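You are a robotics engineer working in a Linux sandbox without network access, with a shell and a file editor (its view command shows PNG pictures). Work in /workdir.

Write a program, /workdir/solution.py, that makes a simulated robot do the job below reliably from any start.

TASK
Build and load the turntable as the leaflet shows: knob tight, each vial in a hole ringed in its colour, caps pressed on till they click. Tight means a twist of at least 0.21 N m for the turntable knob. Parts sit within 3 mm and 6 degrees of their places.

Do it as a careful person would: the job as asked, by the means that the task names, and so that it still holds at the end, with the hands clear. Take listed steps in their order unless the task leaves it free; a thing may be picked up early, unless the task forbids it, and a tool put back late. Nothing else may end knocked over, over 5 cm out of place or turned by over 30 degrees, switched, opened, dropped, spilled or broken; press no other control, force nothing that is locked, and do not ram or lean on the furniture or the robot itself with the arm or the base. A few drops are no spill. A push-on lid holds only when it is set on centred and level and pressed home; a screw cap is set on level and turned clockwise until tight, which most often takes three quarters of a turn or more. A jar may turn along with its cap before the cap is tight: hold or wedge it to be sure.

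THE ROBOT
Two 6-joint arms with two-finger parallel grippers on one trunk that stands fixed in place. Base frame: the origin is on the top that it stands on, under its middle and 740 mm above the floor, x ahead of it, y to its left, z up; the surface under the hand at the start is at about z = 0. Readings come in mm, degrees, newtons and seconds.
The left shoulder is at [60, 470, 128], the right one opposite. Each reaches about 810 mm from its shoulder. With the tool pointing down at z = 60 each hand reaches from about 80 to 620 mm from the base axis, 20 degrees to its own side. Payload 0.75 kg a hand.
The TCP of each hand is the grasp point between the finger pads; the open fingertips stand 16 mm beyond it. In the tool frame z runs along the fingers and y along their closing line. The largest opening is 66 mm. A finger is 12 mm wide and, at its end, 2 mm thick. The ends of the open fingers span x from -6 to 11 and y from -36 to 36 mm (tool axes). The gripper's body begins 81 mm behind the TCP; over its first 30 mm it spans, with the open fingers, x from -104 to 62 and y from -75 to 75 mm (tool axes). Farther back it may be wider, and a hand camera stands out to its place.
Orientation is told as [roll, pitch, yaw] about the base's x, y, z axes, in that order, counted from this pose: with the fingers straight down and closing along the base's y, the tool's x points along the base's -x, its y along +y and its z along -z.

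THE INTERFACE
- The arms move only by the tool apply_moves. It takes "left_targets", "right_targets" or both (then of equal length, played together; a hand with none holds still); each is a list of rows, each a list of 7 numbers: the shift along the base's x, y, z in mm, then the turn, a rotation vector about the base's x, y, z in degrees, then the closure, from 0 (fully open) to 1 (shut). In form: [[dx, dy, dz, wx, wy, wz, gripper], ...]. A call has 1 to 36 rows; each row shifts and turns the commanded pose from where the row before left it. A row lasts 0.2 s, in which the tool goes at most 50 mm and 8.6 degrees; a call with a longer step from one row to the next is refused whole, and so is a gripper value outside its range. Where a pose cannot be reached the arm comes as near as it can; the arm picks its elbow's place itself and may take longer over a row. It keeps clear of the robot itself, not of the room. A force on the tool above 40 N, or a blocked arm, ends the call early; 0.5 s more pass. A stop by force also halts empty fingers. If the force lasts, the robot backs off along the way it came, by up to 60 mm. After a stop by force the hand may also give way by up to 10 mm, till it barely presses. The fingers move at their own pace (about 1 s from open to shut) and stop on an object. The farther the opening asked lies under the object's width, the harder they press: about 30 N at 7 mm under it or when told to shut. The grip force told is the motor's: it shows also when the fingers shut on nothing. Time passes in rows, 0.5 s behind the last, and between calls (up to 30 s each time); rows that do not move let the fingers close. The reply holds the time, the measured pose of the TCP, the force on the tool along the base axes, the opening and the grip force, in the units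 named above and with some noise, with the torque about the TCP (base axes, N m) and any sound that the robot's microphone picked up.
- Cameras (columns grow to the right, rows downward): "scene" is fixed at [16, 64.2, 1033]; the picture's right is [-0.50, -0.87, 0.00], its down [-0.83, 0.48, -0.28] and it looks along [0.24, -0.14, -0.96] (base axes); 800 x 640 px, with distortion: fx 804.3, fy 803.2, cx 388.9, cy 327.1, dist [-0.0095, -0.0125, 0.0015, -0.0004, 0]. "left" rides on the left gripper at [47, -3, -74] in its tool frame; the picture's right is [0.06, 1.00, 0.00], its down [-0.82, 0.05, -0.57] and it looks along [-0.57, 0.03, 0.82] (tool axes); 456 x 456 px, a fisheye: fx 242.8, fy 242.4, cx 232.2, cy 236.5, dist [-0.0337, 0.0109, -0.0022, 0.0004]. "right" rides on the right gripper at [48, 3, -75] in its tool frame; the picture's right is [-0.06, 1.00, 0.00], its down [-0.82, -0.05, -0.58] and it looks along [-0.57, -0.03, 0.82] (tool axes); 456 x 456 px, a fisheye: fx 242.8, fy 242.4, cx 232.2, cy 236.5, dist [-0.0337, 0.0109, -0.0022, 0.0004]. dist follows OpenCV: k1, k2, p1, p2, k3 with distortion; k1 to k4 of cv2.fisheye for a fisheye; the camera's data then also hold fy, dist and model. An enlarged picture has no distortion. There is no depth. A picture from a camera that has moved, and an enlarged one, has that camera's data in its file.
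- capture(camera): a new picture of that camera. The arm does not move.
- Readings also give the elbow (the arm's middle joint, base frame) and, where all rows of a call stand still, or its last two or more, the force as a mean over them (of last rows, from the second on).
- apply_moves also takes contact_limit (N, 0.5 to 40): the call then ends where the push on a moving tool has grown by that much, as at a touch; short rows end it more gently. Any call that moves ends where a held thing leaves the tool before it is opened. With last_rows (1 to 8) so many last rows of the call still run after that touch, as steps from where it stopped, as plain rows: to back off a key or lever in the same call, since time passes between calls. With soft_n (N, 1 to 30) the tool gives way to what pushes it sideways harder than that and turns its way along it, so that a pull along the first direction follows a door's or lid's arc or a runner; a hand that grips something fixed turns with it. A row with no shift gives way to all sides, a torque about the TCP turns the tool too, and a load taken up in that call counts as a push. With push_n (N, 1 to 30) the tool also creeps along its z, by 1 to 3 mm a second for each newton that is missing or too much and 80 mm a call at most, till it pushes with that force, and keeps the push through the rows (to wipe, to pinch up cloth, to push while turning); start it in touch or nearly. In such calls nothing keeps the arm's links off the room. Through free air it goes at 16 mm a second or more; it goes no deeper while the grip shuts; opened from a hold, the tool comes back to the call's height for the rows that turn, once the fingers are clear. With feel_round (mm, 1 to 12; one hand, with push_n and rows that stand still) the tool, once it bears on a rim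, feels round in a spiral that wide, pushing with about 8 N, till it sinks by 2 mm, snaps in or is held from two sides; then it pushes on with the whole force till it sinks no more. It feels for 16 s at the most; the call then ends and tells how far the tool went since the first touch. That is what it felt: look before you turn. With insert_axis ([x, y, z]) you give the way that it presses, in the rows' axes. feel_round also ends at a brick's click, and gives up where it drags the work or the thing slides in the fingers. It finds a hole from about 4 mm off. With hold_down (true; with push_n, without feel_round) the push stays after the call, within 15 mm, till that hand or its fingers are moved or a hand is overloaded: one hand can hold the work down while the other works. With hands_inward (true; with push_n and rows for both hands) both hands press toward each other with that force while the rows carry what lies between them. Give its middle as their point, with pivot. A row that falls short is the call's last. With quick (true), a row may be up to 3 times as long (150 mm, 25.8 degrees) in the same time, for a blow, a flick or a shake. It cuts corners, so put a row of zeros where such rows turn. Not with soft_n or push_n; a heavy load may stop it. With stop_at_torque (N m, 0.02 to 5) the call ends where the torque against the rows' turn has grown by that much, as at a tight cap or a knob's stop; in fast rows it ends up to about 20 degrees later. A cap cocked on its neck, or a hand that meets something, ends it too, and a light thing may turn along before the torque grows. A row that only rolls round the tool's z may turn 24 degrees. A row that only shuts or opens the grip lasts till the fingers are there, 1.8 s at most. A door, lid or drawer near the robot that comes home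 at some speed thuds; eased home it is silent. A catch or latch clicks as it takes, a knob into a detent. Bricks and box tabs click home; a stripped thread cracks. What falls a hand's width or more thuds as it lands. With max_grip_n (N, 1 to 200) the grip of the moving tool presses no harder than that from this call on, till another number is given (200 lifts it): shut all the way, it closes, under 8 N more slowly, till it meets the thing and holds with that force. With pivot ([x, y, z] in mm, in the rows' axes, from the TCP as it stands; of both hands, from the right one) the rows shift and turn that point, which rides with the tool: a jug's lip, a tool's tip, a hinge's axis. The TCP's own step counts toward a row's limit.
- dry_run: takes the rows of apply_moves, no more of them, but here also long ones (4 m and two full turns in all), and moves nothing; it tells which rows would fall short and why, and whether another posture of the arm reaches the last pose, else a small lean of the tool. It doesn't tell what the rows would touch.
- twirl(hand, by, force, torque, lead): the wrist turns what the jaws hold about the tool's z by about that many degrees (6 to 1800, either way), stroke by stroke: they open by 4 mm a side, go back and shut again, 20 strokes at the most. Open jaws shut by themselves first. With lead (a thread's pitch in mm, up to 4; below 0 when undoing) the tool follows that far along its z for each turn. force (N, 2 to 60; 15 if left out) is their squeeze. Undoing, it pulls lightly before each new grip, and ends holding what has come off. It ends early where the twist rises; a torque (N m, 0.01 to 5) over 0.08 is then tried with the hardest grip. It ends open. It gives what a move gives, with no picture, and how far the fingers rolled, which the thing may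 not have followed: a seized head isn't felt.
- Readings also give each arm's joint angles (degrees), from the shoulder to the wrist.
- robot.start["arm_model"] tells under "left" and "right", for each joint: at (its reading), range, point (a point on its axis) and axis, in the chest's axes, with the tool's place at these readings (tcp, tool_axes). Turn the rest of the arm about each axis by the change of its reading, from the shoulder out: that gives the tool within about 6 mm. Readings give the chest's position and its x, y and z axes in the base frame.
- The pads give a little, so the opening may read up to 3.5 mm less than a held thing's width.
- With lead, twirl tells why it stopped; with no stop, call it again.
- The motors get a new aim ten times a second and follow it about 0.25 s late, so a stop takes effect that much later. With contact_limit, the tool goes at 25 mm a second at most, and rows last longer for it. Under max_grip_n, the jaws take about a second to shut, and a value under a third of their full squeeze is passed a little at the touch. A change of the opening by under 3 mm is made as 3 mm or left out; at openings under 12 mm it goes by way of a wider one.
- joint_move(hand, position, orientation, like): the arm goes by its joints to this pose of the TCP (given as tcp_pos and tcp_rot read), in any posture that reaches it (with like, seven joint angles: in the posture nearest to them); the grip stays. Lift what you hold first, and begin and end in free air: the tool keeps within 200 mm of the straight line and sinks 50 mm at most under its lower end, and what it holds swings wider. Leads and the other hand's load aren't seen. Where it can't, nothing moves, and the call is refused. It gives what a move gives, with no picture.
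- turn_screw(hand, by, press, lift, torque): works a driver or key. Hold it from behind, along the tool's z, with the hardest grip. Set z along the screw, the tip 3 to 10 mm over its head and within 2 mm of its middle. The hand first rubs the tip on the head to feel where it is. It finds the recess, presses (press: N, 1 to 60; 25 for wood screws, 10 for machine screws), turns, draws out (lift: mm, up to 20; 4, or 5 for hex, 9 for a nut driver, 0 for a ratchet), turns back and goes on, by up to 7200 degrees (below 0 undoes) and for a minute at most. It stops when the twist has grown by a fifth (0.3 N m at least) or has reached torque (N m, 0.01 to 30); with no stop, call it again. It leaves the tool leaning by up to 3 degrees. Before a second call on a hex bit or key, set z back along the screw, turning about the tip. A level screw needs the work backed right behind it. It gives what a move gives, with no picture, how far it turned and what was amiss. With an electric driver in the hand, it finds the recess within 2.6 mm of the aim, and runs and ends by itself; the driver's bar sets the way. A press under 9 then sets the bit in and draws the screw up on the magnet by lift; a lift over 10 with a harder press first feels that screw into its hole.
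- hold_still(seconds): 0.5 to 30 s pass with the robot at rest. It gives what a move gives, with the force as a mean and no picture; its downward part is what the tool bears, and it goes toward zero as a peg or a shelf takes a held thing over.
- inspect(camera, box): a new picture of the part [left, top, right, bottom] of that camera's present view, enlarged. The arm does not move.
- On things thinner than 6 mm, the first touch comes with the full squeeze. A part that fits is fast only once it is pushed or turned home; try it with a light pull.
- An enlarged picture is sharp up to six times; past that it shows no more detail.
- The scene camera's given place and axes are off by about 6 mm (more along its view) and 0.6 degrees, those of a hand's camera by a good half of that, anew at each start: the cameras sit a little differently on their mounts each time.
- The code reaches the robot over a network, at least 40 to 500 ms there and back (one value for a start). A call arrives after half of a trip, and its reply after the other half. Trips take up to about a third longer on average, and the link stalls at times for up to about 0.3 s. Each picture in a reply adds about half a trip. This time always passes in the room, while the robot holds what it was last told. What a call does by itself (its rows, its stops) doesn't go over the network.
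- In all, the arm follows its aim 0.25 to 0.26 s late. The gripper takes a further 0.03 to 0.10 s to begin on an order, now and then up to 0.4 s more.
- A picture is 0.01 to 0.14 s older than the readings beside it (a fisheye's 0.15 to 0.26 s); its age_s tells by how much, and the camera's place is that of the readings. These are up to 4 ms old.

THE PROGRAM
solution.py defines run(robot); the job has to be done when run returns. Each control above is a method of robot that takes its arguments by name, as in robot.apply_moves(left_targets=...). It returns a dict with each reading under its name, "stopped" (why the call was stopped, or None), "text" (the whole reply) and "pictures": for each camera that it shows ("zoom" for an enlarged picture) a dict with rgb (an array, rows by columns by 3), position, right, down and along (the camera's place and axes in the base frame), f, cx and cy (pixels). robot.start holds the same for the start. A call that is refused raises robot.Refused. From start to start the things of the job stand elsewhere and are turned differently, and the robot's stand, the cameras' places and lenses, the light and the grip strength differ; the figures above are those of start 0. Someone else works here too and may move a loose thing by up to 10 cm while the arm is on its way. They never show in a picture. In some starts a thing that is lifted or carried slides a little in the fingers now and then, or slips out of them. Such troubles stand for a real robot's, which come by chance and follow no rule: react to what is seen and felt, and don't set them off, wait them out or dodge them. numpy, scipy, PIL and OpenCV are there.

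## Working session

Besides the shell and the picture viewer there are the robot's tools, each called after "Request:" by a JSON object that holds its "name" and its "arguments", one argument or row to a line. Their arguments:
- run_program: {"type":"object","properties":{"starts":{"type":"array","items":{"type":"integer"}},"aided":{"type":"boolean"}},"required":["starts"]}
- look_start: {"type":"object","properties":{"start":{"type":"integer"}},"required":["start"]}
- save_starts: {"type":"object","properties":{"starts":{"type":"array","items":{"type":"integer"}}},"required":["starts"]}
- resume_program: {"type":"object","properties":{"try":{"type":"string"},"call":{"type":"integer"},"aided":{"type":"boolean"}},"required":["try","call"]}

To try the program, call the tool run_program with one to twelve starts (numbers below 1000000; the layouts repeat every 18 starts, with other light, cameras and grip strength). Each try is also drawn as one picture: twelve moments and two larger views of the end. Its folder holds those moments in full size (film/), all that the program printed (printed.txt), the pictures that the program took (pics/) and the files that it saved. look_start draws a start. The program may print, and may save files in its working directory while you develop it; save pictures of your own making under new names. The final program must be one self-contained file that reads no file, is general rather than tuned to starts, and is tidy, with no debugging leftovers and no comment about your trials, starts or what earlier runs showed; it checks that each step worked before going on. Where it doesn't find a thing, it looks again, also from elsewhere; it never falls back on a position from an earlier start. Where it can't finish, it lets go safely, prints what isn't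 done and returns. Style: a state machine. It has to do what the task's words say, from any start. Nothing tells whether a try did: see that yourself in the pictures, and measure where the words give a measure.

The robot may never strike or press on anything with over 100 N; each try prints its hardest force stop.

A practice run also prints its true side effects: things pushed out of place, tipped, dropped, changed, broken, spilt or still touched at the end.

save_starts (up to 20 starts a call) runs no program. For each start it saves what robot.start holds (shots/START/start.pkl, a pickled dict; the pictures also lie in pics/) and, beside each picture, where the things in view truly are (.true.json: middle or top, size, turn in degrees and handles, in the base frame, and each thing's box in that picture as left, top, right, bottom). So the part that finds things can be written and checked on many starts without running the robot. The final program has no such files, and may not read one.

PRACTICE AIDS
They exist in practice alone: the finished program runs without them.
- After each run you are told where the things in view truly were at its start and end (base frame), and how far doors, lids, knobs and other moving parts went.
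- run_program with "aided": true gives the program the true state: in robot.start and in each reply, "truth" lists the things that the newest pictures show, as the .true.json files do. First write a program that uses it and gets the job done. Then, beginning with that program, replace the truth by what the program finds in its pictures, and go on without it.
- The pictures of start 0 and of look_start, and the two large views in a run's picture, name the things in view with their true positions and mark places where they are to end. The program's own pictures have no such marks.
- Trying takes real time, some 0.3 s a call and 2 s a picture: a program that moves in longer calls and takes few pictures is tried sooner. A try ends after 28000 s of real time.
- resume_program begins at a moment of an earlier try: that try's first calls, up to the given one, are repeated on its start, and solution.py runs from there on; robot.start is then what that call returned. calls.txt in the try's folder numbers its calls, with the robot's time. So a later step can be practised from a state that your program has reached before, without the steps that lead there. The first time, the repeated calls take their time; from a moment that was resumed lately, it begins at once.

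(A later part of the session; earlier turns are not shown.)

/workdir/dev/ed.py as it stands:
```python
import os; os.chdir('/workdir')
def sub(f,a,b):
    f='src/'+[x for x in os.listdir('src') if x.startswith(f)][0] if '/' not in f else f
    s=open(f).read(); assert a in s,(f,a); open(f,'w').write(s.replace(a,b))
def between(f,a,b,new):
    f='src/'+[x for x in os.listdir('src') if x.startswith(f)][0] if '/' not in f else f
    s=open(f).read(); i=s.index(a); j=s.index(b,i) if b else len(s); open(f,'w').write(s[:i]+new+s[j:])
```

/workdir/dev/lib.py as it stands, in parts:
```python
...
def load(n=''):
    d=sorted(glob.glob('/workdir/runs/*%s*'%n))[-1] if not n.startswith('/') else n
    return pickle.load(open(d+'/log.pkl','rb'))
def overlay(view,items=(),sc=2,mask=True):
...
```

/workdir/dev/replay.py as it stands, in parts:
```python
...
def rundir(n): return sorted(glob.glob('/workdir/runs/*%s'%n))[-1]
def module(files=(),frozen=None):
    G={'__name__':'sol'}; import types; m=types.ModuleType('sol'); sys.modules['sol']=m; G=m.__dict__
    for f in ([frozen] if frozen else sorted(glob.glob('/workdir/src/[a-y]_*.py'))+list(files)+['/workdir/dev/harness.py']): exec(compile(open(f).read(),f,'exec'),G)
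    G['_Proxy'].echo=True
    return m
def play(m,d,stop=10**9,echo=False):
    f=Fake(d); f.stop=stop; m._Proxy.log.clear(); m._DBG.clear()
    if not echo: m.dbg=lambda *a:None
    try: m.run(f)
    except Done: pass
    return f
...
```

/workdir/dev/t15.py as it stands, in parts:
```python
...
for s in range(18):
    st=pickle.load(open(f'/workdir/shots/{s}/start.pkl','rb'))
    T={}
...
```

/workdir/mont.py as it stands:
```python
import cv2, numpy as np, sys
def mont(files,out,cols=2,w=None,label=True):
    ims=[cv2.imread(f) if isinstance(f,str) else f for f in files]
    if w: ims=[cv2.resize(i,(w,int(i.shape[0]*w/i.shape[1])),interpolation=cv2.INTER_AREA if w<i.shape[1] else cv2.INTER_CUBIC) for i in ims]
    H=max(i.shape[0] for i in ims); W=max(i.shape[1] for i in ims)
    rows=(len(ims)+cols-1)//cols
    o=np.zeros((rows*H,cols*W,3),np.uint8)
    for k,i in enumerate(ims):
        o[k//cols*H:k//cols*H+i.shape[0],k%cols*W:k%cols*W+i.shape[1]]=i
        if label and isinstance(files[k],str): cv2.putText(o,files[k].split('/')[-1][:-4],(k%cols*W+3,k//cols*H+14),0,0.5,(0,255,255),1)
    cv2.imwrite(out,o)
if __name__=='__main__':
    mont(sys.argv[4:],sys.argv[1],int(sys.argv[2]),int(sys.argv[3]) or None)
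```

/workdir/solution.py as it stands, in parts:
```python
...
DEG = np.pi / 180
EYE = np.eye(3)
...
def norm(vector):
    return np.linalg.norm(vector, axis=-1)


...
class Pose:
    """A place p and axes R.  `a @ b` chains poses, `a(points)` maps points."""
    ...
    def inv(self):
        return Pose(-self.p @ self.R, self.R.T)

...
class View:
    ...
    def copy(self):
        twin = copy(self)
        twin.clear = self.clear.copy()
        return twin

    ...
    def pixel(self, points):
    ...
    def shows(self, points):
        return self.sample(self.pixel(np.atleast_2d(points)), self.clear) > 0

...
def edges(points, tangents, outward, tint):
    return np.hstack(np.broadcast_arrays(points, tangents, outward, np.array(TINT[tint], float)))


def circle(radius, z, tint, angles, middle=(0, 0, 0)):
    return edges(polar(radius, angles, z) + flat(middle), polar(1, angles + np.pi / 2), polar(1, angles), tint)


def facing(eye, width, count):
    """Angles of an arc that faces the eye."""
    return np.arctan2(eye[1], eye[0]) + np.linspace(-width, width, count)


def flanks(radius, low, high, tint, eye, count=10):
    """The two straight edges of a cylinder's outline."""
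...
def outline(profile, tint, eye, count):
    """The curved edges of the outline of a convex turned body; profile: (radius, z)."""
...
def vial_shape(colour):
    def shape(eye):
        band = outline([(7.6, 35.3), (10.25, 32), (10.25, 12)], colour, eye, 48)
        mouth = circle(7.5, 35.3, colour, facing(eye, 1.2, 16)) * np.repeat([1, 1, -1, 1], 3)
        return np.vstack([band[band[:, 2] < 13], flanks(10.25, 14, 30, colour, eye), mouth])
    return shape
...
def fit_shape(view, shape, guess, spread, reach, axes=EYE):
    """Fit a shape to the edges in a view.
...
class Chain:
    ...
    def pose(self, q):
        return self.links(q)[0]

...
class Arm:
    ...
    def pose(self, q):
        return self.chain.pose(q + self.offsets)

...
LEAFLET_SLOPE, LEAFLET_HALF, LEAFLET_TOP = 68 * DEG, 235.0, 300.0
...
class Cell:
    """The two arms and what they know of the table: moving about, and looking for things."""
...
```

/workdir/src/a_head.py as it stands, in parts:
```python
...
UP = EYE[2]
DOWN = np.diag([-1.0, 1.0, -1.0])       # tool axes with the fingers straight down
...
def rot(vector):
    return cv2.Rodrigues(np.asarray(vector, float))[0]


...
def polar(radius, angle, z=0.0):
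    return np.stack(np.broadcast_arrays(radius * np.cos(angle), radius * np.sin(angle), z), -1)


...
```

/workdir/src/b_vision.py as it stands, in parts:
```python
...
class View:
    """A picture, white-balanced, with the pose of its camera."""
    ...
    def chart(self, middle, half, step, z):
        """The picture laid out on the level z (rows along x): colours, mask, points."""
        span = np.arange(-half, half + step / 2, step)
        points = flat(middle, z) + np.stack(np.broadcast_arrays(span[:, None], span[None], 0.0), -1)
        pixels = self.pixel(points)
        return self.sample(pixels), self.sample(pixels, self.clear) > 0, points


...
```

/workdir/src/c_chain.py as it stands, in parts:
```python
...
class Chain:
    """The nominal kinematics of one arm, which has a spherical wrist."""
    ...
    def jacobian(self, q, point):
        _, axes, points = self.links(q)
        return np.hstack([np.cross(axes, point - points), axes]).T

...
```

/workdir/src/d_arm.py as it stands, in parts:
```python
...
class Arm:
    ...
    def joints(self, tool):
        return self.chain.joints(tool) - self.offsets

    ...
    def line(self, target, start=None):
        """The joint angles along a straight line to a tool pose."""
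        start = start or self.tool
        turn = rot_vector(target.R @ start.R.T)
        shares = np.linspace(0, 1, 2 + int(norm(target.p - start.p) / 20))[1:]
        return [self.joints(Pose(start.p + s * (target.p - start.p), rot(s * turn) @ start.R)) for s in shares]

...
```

View /workdir/runs/021_start5/film.png

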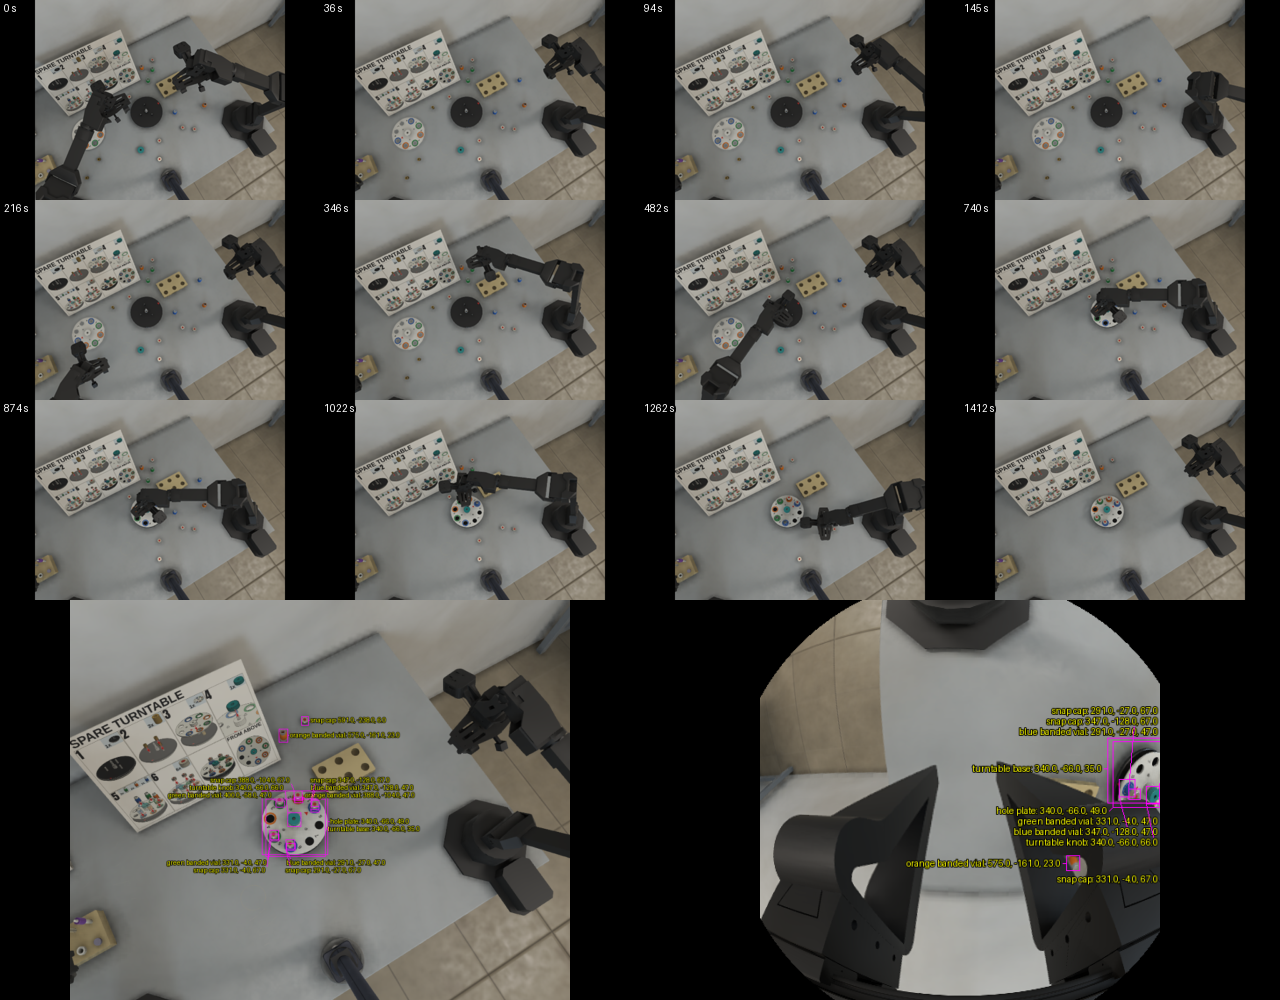

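```bash
cd /workdir/dev; python3 - <<'E'
from ed import *
sub('b',"""        band = outline([(7.6, 35.3), (10.25, 32), (10.25, 12)], colour, eye, 48)
        mouth = circle(7.5, 35.3, colour, facing(eye, 1.2, 16)) * np.repeat([1, 1, -1, 1], 3)
        return np.vstack([band[band[:, 2] < 13], flanks(10.25, 14, 30, colour, eye), mouth])""","""        band = outline([(7.7, 36), (10.25, 32), (10.25, 13.5)], colour, eye, 48)
        mouth = circle(7.7, 36, colour, facing(eye, 1.2, 16)) * np.repeat([1, 1, -1, 1], 3)
        return np.vstack([band[band[:, 2] < 14], flanks(10.3, 15, 30, colour, eye), mouth])""")
E
cat > t18.py <<'E'
from replay import *
import io,contextlib
ims=[]
for r in sys.argv[1:]:
    d=rundir(r); m=module(frozen=d+'/solution.py'); V=[]
    old=m.Cell.note
    def note(s,v): V.append((s.world,v)); old(s,v)
    m.Cell.note=note
    with contextlib.redirect_stdout(io.StringIO()): play(m,d,72)
    L=V[0][0].leaflet
    for side in(-1,1):
        c=L([0,side*210,0]); w,v=min(V,key=lambda e:m.norm(e[1].pixel(c)-[228,200])+.5*m.norm(e[1].camera.p-c))
        im=np.clip(v.image[...,::-1],0,255).astype(np.uint8).copy()
        for h,col in((210,(0,255,0)),(235,(0,0,255))):
            t=np.linspace(0,1,30)[:,None]; P=[np.array([0,-h,0]),np.array([0,h,0]),np.array([111,h,275]),np.array([111,-h,275])]
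            pts=np.vstack([a+(b-a)*t for a,b in zip(P,P[1:]+P[:1])]); pts=L(pts); pts=pts[v.camera.inv(pts)[:,2]>10]
            for p in v.pixel(pts): cv2.circle(im,(int(p[0]),int(p[1])),1,col,-1)
        ims.append(im)
mont(ims,'../v/a.png',4,400)
E
python3 t18.py 021_start5 021_start1 021_start7 021_start12
```

```text
(no output)
```

View /workdir/v/a.png

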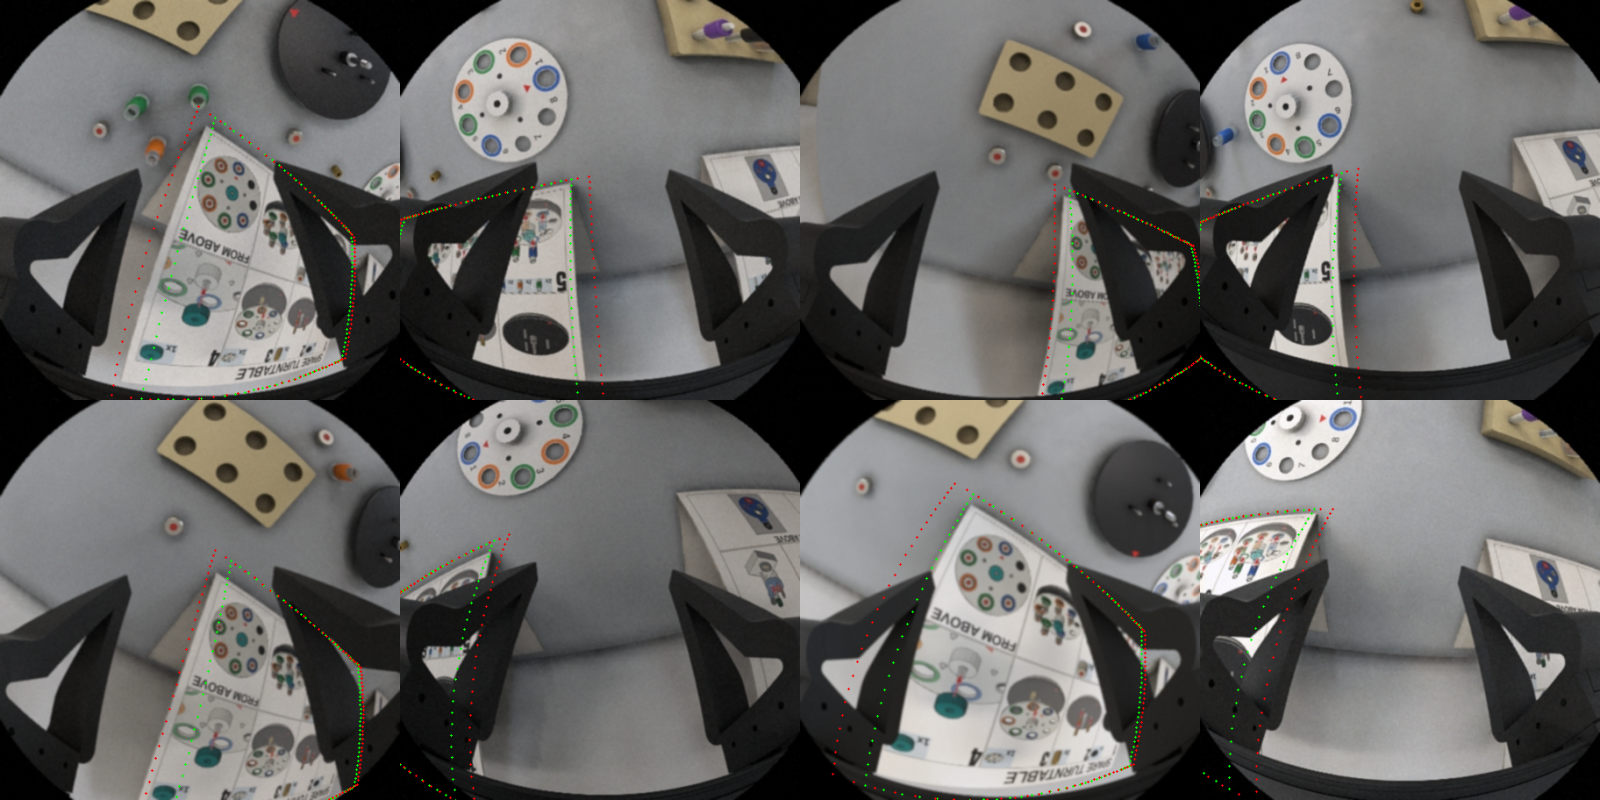

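```bash
cd /workdir/dev; cat > t18.py <<'E'
from replay import *
import io,contextlib,lib
from lib import *
def corner_shape(side):
    run, slope = np.linspace(8, 140, 28)[:, None], np.array([np.cos(LEAFLET_SLOPE), 0, np.sin(LEAFLET_SLOPE)])
    rows = np.vstack([edges(run * [0, -side, 0], EYE[1], -slope, 'light'), edges(run * slope, slope, side * EYE[1], 'light')])
    return lambda eye: rows
ims=[]
for r in sys.argv[1:]:
    d=rundir(r); m=module(frozen=d+'/solution.py'); V=[]
    old=m.Cell.note
    def note(s,v): V.append((s.world,v)); old(s,v)
    m.Cell.note=note
    with contextlib.redirect_stdout(io.StringIO()): play(m,d,72)
    L=V[0][0].leaflet; L=Pose(L.p,L.R)
    for side in(-1,1):
        g=L@Pose([0,side*217,0]); best=None
        for w,v in V:
            if norm(v.camera.p-g.p)<420 and v.shows(g.p)[0]:
                f=fit_shape(v,corner_shape(side),g,[15,20,.5,.01,.01,3],18)
                print(r,side,L.inv(f.pose.p),'%.1f %.2f'%((f.pose.yaw-L.yaw)/DEG,f.share),f.count,round(norm(v.camera.p-g.p)))
                if best is None or f.count>best[0].count: best=f,v
        if best: ims.append(overlay(best[1],[(corner_shape(side),best[0].pose)],1,False))
mont(ims,'../v/a.png',4,400)
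E
python3 t18.py 021_start5 021_start1 021_start7 021_start12
```

```text
021_start5 -1 [  15.8 -213.3    0.0] 1.1 0.67 48 394
021_start5 -1 [  14.8 -217.4    0.0] 0.6 0.56 52 261
021_start5 1 [   7.6  208.0    0.0] 1.1 0.88 40 348
021_start5 1 [  5.5 206.3  -0.0] 1.0 0.59 54 284
021_start5 1 [   1.6  208.5    0.0] 6.6 0.84 37 285
021_start5 1 [   6.9  207.6    0.0] 0.9 0.90 50 379
021_start1 -1 [  10.5 -218.9    0.0] -1.4 0.32 31 301
021_start1 -1 [   8.6 -225.3   -0.0] 0.5 0.43 42 319
021_start1 -1 [  11.7 -215.8    0.0] 0.9 0.86 28 375
021_start1 -1 [  10.5 -215.5    0.0] 0.7 0.70 56 261
021_start1 1 [   5.7  206.4    0.0] 0.6 0.94 36 360
021_start1 1 [  4.4 204.0  -0.0] 0.7 0.63 52 299
021_start1 1 [   1.8  211.3    0.0] 0.8 0.00 29 293
021_start1 1 [   4.4  205.8    0.0] 0.8 0.80 49 376
021_start7 -1 [   1.5 -224.5   -0.0] -8.7 0.46 50 265
021_start7 -1 [  18.9 -192.0    0.0] 0.1 0.57 56 296
021_start7 -1 [  20.1 -217.1    0.0] -0.1 0.61 54 274
021_start7 1 [  17.2  201.8    0.0] -1.6 0.93 29 331
021_start7 1 [  15.0  200.9    0.0] 0.2 0.62 56 272
021_start7 1 [  11.2  202.7    0.0] 0.3 0.86 36 296
021_start7 1 [  14.5  201.3    0.0] 0.3 0.63 41 376
021_start12 -1 [   7.7 -219.1   -0.0] -0.9 0.27 26 331
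021_start12 -1 [  17.7 -205.8    0.0] 0.4 0.96 28 415
021_start12 -1 [  12.3 -206.1    0.0] 0.7 1.00 48 255
021_start12 1 [  10.9  213.9    0.0] -0.1 0.87 39 346
021_start12 1 [   9.7  214.8    0.0] -0.1 0.74 46 299
021_start12 1 [   4.4  216.2    0.0] 0.0 0.70 46 276
```

View /workdir/v/a.png

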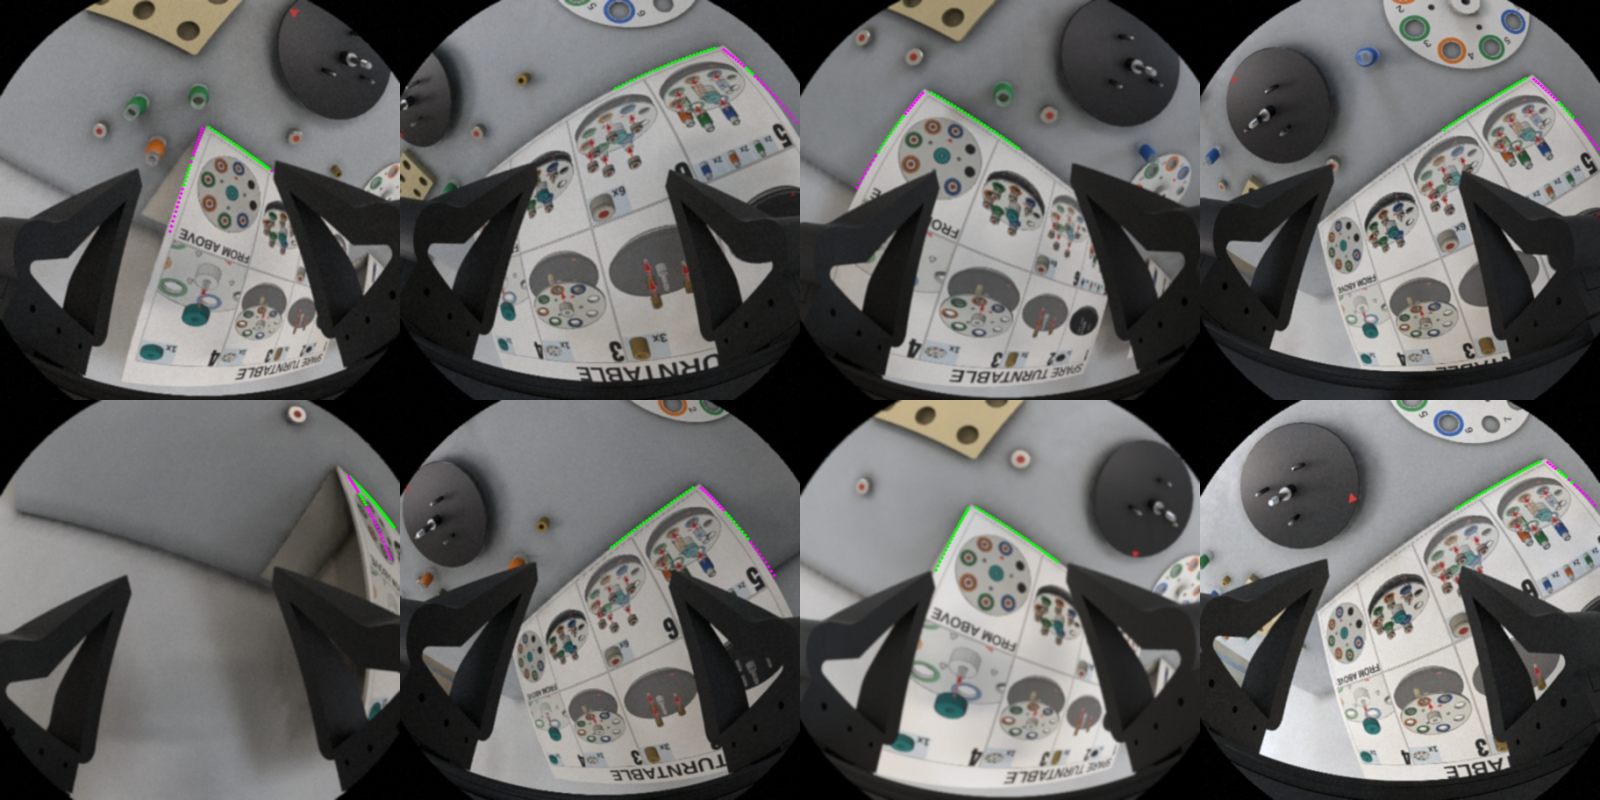

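```bash
cd /workdir/dev; sed -i 's/\[15,20,.5,.01,.01,3\],18)/[15,20,.5,.01,6,2],18)/; s/np.linspace(8, 140, 28)/np.linspace(8, 200, 28)/; s/side\*217/side*210/' t18.py; sed -i "s/,f.count,round(norm(v.camera.p-g.p)))/,f.count,'slope %.1f'%(68-rot_vector(L.R.T@f.pose.R)[1]\/DEG),L.inv(v.camera.p).round())/" t18.py; python3 t18.py 021_start5 021_start1 021_start7 021_start12
```

```text
021_start5 -1 [  15.9 -219.9    0.0] 0.9 1.00 42 slope 60.0 [-161.0   39.0  253.0]
021_start5 -1 [  12.4 -210.1    0.0] 0.9 0.96 24 slope 67.9 [-47.0  85.0 247.0]
021_start5 -1 [  14.7 -214.0    0.0] 0.4 0.93 44 slope 58.9 [ -68.0 -278.0  244.0]
021_start5 1 [   7.6  210.6    0.0] 0.9 0.97 31 slope 61.2 [-161.0   39.0  253.0]
021_start5 1 [   5.5  212.2    0.0] 0.9 1.00 46 slope 60.0 [-47.0  85.0 247.0]
021_start5 1 [   4.2  207.8    0.0] 0.9 0.93 29 slope 61.5 [-123.0  275.0  250.0]
021_start5 1 [   6.9  206.6    0.0] 0.6 0.93 43 slope 62.4 [-280.0  262.0  252.0]
021_start1 -1 [   8.3 -215.9   -0.0] 0.3 0.74 31 slope 60.8 [  21.0 -420.0  245.0]
021_start1 -1 [  11.5 -216.0    0.0] 0.5 0.95 19 slope 65.1 [-273.0 -152.0  248.0]
021_start1 -1 [  10.5 -217.4    0.0] 0.6 1.00 48 slope 61.1 [ -83.0 -179.0  244.0]
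021_start1 1 [   5.7  207.5    0.0] 0.4 1.00 25 slope 62.1 [-223.0   93.0  253.0]
021_start1 1 [   4.4  208.4    0.0] 0.6 1.00 45 slope 60.4 [-109.0   95.0  250.0]
021_start1 1 [ -1.2 205.5   0.0] 0.8 0.92 24 slope 59.9 [-97.0 322.0 256.0]
021_start1 1 [   4.4  204.0    0.0] 0.8 0.98 42 slope 60.8 [-263.0  305.0  253.0]
021_start7 -1 [   2.5 -218.2   -0.0] 0.1 0.00 37 slope 70.0 [ -63.0 -298.0  244.0]
021_start7 -1 [  19.0 -201.1   -0.0] 0.1 0.66 44 slope 73.1 [  78.0 -362.0  246.0]
021_start7 -1 [  20.2 -221.4    0.0] -0.0 0.98 47 slope 60.6 [ -92.0 -121.0  239.0]
021_start7 1 [  16.5  201.8    0.0] 0.2 0.96 25 slope 63.1 [-208.0  154.0  250.0]
021_start7 1 [  15.0  203.4    0.0] 0.2 1.00 51 slope 60.9 [-90.0 147.0 247.0]
021_start7 1 [  11.2  202.2    0.0] 0.3 0.85 34 slope 67.2 [-29.0 369.0 252.0]
021_start7 1 [  14.4  197.6    0.0] 0.4 1.00 28 slope 59.8 [-220.0  391.0  250.0]
021_start12 -1 [   8.0 -205.6    0.0] -0.5 0.94 16 slope 59.8 [  35.0 -437.0  244.0]
021_start12 -1 [  17.7 -203.9    0.0] 0.4 0.95 20 slope 67.9 [-320.0 -137.0  251.0]
021_start12 -1 [  12.4 -205.9    0.0] 0.6 1.00 34 slope 64.4 [ -68.0 -219.0  245.0]
021_start12 1 [  10.9  215.5    0.0] -0.2 1.00 28 slope 61.5 [-192.0   80.0  254.0]
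021_start12 1 [   9.7  218.2    0.0] -0.1 1.00 41 slope 60.3 [-91.0  78.0 249.0]
021_start12 1 [   4.4  213.1    0.0] 0.0 0.97 39 slope 60.5 [-43.0 317.0 253.0]
```

```bash
cd /workdir/dev; python3 - <<'E'
from lib import *
ours=('turntable','brass','hole plate','banded','snap cap')
for s in range(18):
    T={}
    for f in glob.glob(f'/workdir/shots/{s}/pics/*.true.json'):
        j=json.load(open(f)); j=j if isinstance(j,list) else j.get('things',j)
        for t in j: T[t['name'],tuple(t['centre'])]=t
    O=np.array([t['centre'] for (n,_),t in T.items() if any(k in n for k in ours)])
    F=[(n[:12],np.round(t['centre']).astype(int).tolist(),int(t['size'][2]) if 'size' in t else None) for (n,_),t in T.items() if not any(k in n for k in ours)]
    F.sort(key=lambda e:abs(e[1][1]))
    print(s,'x',O[:,0].min(),O[:,0].max(),'y',O[:,1].min(),O[:,1].max(),F[:3])
E
```

```text
0 x 63.0 481.0 y -450.0 227.0 []
1 x 87.0 493.0 y -362.0 389.0 []
2 x 104.0 631.0 y -374.0 270.0 []
3 x -13.0 544.0 y -326.0 284.0 []
4 x 78.0 589.0 y -475.0 228.0 []
5 x 146.0 591.0 y -395.0 338.0 []
6 x -34.0 469.0 y -417.0 365.0 []
7 x 74.0 467.0 y -441.0 261.0 []
8 x 48.0 487.0 y -423.0 264.0 []
9 x 114.0 556.0 y -424.0 244.0 []
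10 x 83.0 579.0 y -476.0 126.0 []
11 x 95.0 563.0 y -375.0 305.0 []
12 x 76.0 543.0 y -436.0 230.0 []
13 x -18.0 443.0 y -404.0 296.0 []
14 x 70.0 464.0 y -320.0 293.0 []
15 x 50.0 515.0 y -479.0 213.0 []
16 x 79.0 566.0 y -455.0 221.0 []
17 x 145.0 577.0 y -531.0 121.0 []
```

```bash
cd /workdir/dev; python3 - <<'E'
from lib import *
ims=[]
for s in range(18):
    st=pickle.load(open(f'/workdir/shots/{s}/start.pkl','rb')); v=View(st['pictures']['scene'])
    c,m,p=v.chart(np.array([350,450,0]),360,2.4,0.0); im=np.clip(c[...,::-1]*m[...,None],0,255).astype(np.uint8)[::-1,::-1].copy()
    y=int((810-420)/2.4); cv2.line(im,(y,0),(y,300),(0,255,255),1); cv2.putText(im,str(s),(3,14),0,.5,(0,255,255)); ims.append(im[:,:250])
mont(ims,'../v/a.png',6)
E
```

```text
(no output)
```

View /workdir/v/a.png

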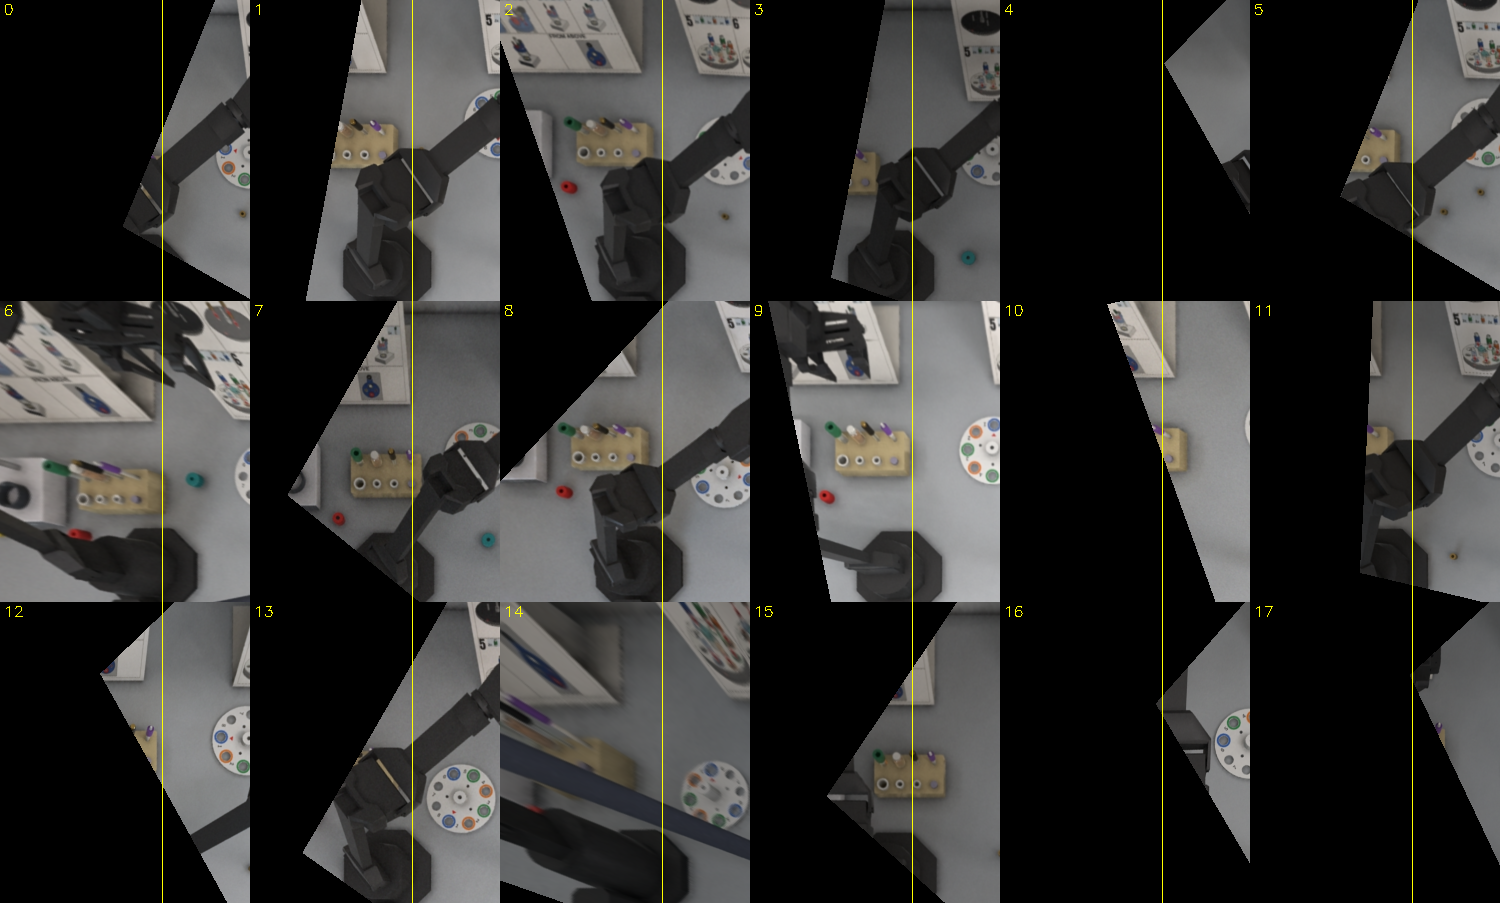

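```bash
cd /workdir/dev; cat > t19.py <<'E'
from lib import *
for d in sorted(glob.glob('/workdir/runs/021*')):
    st,log=pickle.load(open(d+'/calls.pkl','rb'))
    for side in('left','right'):
        ch=Chain(st,side); rd=lambda r:Pose(r[side+'_tcp_pos'],Rotation.from_euler('xyz',r[side+'_tcp_rot'],degrees=True).as_matrix()@DOWN)
        aim=rd(st); seg=0; X=[]
        for n,k,r in log:
            if n!='apply_moves' or side+'_targets' not in k or isinstance(r,str): continue
            if r['stopped'] or 'push_n' in k or 'out of reach' in r['text']: aim=rd(r); seg+=1; continue
            for row in np.array(k[side+'_targets']): aim=Pose(aim.p+row[:3],rot(row[3:6]*DEG)@aim.R)
            p=rd(r); q=ch.joints(p); tau=ch.jacobian(q,p.p).T@np.r_[np.array(r[side+'_contact_force'])/1000,r[side+'_wrist_torque']]
            if seg==0 and not np.any(np.array(k[side+'_targets'])[-3:,:6]): X.append(np.r_[ch.joints(aim)-q,tau])
        X=np.array(X); print(d[-7:],side,len(X),'K',np.array([np.polyfit(X[:,i],-X[:,6+i],1)[0] for i in range(6)]).round(0),'r',np.array([np.corrcoef(X[:,i],X[:,6+i])[0,1] for i in range(6)]))
E
python3 t19.py
```

```text
_start1 left 29 K [-2.00  6.00  9.00  0.00 -6.00 -0.00] r [ 0.05 -0.25 -0.33 -0.03  0.22  0.05]
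_start1 right 30 K [ 7.00 21.00 -3.00  4.00 13.00 -0.00] r [-0.22 -0.39  0.07 -0.38 -0.28  0.07]
start12 left 33 K [  3.00  -2.00  49.00   3.00 -26.00  -0.00] r [-0.08  0.08 -0.64 -0.19  0.48  0.23]
start12 right 33 K [-10.00   4.00  31.00   5.00  -9.00   0.00] r [ 0.19 -0.13 -0.43 -0.22  0.14 -0.12]
_start5 left 44 K [-2.00  7.00 29.00  0.00 -7.00  0.00] r [ 0.13 -0.23 -0.42 -0.08  0.16 -0.04]
_start5 right 73 K [ 3.00  2.00 11.00 -1.00 -4.00 -0.00] r [-0.11 -0.08 -0.27  0.06  0.13  0.01]
_start7 left 28 K [  3.00   8.00  42.00  -1.00 -27.00   0.00] r [-0.07 -0.20 -0.59  0.05  0.41 -0.13]
_start7 right 35 K [ 12.00   9.00  40.00  -4.00 -19.00   1.00] r [-0.29 -0.27 -0.59  0.19  0.29 -0.23]
```

```bash
cd /workdir/dev; cat > t19.py <<'E'
from lib import *
A=[];B=[]
for d in sorted(glob.glob('/workdir/runs/02[01]*')):
    st,log=pickle.load(open(d+'/calls.pkl','rb')); side='right'
    ch=Chain(pickle.load(open('/workdir/shots/%s/start.pkl'%d.split('start')[-1],'rb')),side); rd=lambda r:Pose(r[side+'_tcp_pos'],Rotation.from_euler('xyz',r[side+'_tcp_rot'],degrees=True).as_matrix()@DOWN)
    for (n0,k0,r0),(n,k,r) in zip(log,log[1:]):
        if k0.get('push_n')==4 and k.get('push_n') in(10,12) and 'right_targets' in k:
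            a,b=rd(r0),rd(r); q=ch.joints(a); pt=a([0,0,12]); J=ch.jacobian(q,pt)[:3]; u=polar(1,np.arctan2(*(pt-ch.shoulder)[1::-1])); dF=k['push_n']-4
            dr=b([0,0,12])-pt; T=(u@J)*J[2]/1e5
            print(d[-7:],'lean %2.0f'%(np.arccos(-a.R[2,2])/DEG),'radial %.1f side %.1f z %.1f'%(dr@u,dr@np.cross(UP,u),dr[2]),T[1:5],(J[2]**2/1e5)[1:5],'dq',(ch.joints(b)-q)/DEG)
            A.append([T[1]+T[2],T[3]+T[4]]);B.append(dr@u/dF)
print(np.linalg.lstsq(np.array(A),np.array(B),rcond=None)[0])
E
python3 t19.py
```

```text
_start0 lean  1 radial 1.2 side 0.1 z -0.1 [ 0.30  0.76  0.00 -0.01] [ 2.75  0.86  0.00  0.00] dq [ 0.01  0.03 -0.04  0.00 -0.29  0.01]
_start0 lean  8 radial 2.1 side 0.1 z -0.5 [ 0.29  0.97  0.00  0.06] [ 2.35  0.96  0.00  0.01] dq [-0.01 -0.03  0.23  0.06 -0.89 -0.04]
_start0 lean  3 radial 1.7 side 0.0 z -0.5 [ 0.29  0.81  0.00 -0.02] [ 2.33  0.78  0.00  0.00] dq [-0.02 -0.01  0.11  0.05 -0.60 -0.03]
_start0 lean  3 radial 2.1 side -0.6 z -0.2 [ 0.30  0.74  0.00 -0.02] [ 2.68  0.82  0.00  0.00] dq [-0.05 -0.12  0.23 -0.04 -0.81 -0.05]
_start0 lean  6 radial 2.5 side -0.0 z -0.4 [ 0.34  0.79  0.00  0.05] [ 3.20  1.03  0.00  0.01] dq [ 0.01 -0.09  0.31 -0.03 -1.01  0.01]
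_start0 lean 16 radial 1.7 side -0.2 z -0.2 [ 0.37  0.87  0.00  0.12] [ 3.58  1.25  0.00  0.03] dq [-0.05 -0.11  0.35  0.05 -0.85 -0.15]
_start1 lean  1 radial 2.0 side 0.1 z -0.9 [ 0.30  0.84  0.00  0.01] [ 2.51  0.87  0.00  0.00] dq [ 0.04 -0.08  0.32 -0.06 -0.95  0.06]
_start1 lean 13 radial 4.0 side 0.2 z -1.1 [ 0.27  1.04  0.00  0.10] [ 2.24  1.04  0.00  0.02] dq [ 0.01  0.10  0.30  0.09 -1.60 -0.04]
_start1 lean  4 radial 2.2 side -0.1 z -1.1 [ 0.29  0.92  0.00  0.03] [ 2.21  0.87  0.00  0.00] dq [-0.01 -0.05  0.34 -0.00 -1.09 -0.11]
_start1 lean 21 radial 2.7 side 0.1 z -0.4 [ 0.29  1.11  0.00  0.15] [ 2.62  1.22  0.00  0.05] dq [ 0.01  0.10  0.15  0.04 -1.05  0.05]
_start1 lean  3 radial 1.7 side 0.3 z -0.5 [ 0.33  0.74  0.00  0.02] [ 3.12  0.96  0.00  0.00] dq [ 0.02 -0.22  0.53  0.02 -1.01  0.00]
_start1 lean 12 radial 2.6 side 0.1 z -0.8 [ 0.33  0.82  0.00  0.09] [ 3.43  1.17  0.00  0.02] dq [ 0.02 -0.14  0.53 -0.05 -1.29  0.04]
_start5 lean 11 radial 1.8 side 0.2 z -0.4 [ 0.26  1.04  0.00  0.08] [ 2.05  0.98  0.00  0.02] dq [ 0.03 -0.06  0.28  0.04 -0.92  0.07]
_start5 lean  2 radial 2.1 side 0.1 z -0.4 [ 0.29  0.85  0.00  0.01] [ 2.43  0.86  0.00  0.00] dq [ 0.03 -0.09  0.23 -0.03 -0.85  0.01]
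_start5 lean  3 radial 2.2 side -0.7 z -7.3 [ 0.28  0.76  0.00  0.01] [ 2.89  0.93  0.00  0.00] dq [-0.05  0.35  0.80 -0.06 -1.66  0.09]
_start5 lean  3 radial 2.1 side 0.2 z -0.6 [ 0.31  0.77  0.00  0.02] [ 2.94  0.93  0.00  0.00] dq [ 0.06 -0.18  0.46 -0.08 -1.08  0.04]
_start5 lean  3 radial 2.5 side -1.0 z -1.4 [ 0.29  0.82  0.00  0.00] [ 2.50  0.85  0.00  0.00] dq [-0.10 -0.03  0.34  0.00 -1.11 -0.06]
_start7 lean  2 radial 1.2 side 0.4 z -0.5 [ 0.26  0.88  0.00 -0.02] [ 1.82  0.73  0.00  0.00] dq [ 0.04 -0.02  0.13  0.05 -0.52  0.01]
_start7 lean  1 radial 0.8 side 0.1 z -0.3 [ 0.24  0.92  0.00 -0.01] [ 1.53  0.72  0.00  0.00] dq [ 0.03 -0.03  0.11 -0.02 -0.38  0.03]
_start7 lean 11 radial 1.3 side 0.6 z -1.5 [ 0.22  0.76  0.00 -0.09] [ 1.48  0.55  0.00  0.02] dq [ 0.07 -0.01  0.26  0.04 -0.75  0.06]
_start7 lean  8 radial 2.7 side -0.0 z -0.5 [ 0.26  1.02  0.00  0.06] [ 1.78  0.90  0.00  0.01] dq [ 0.01  0.03  0.15 -0.01 -0.99  0.09]
_start7 lean 16 radial 1.8 side 0.2 z -0.3 [ 0.27  1.12  0.00  0.12] [ 1.79  1.01  0.00  0.03] dq [ 0.03 -0.02  0.25  0.01 -0.93 -0.01]
_start7 lean  1 radial 2.7 side 0.0 z -0.8 [ 0.29  0.86  0.00 -0.00] [ 2.19  0.80  0.00  0.00] dq [ 0.01  0.01  0.15  0.00 -0.96 -0.02]
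[ 0.23  0.31]
```

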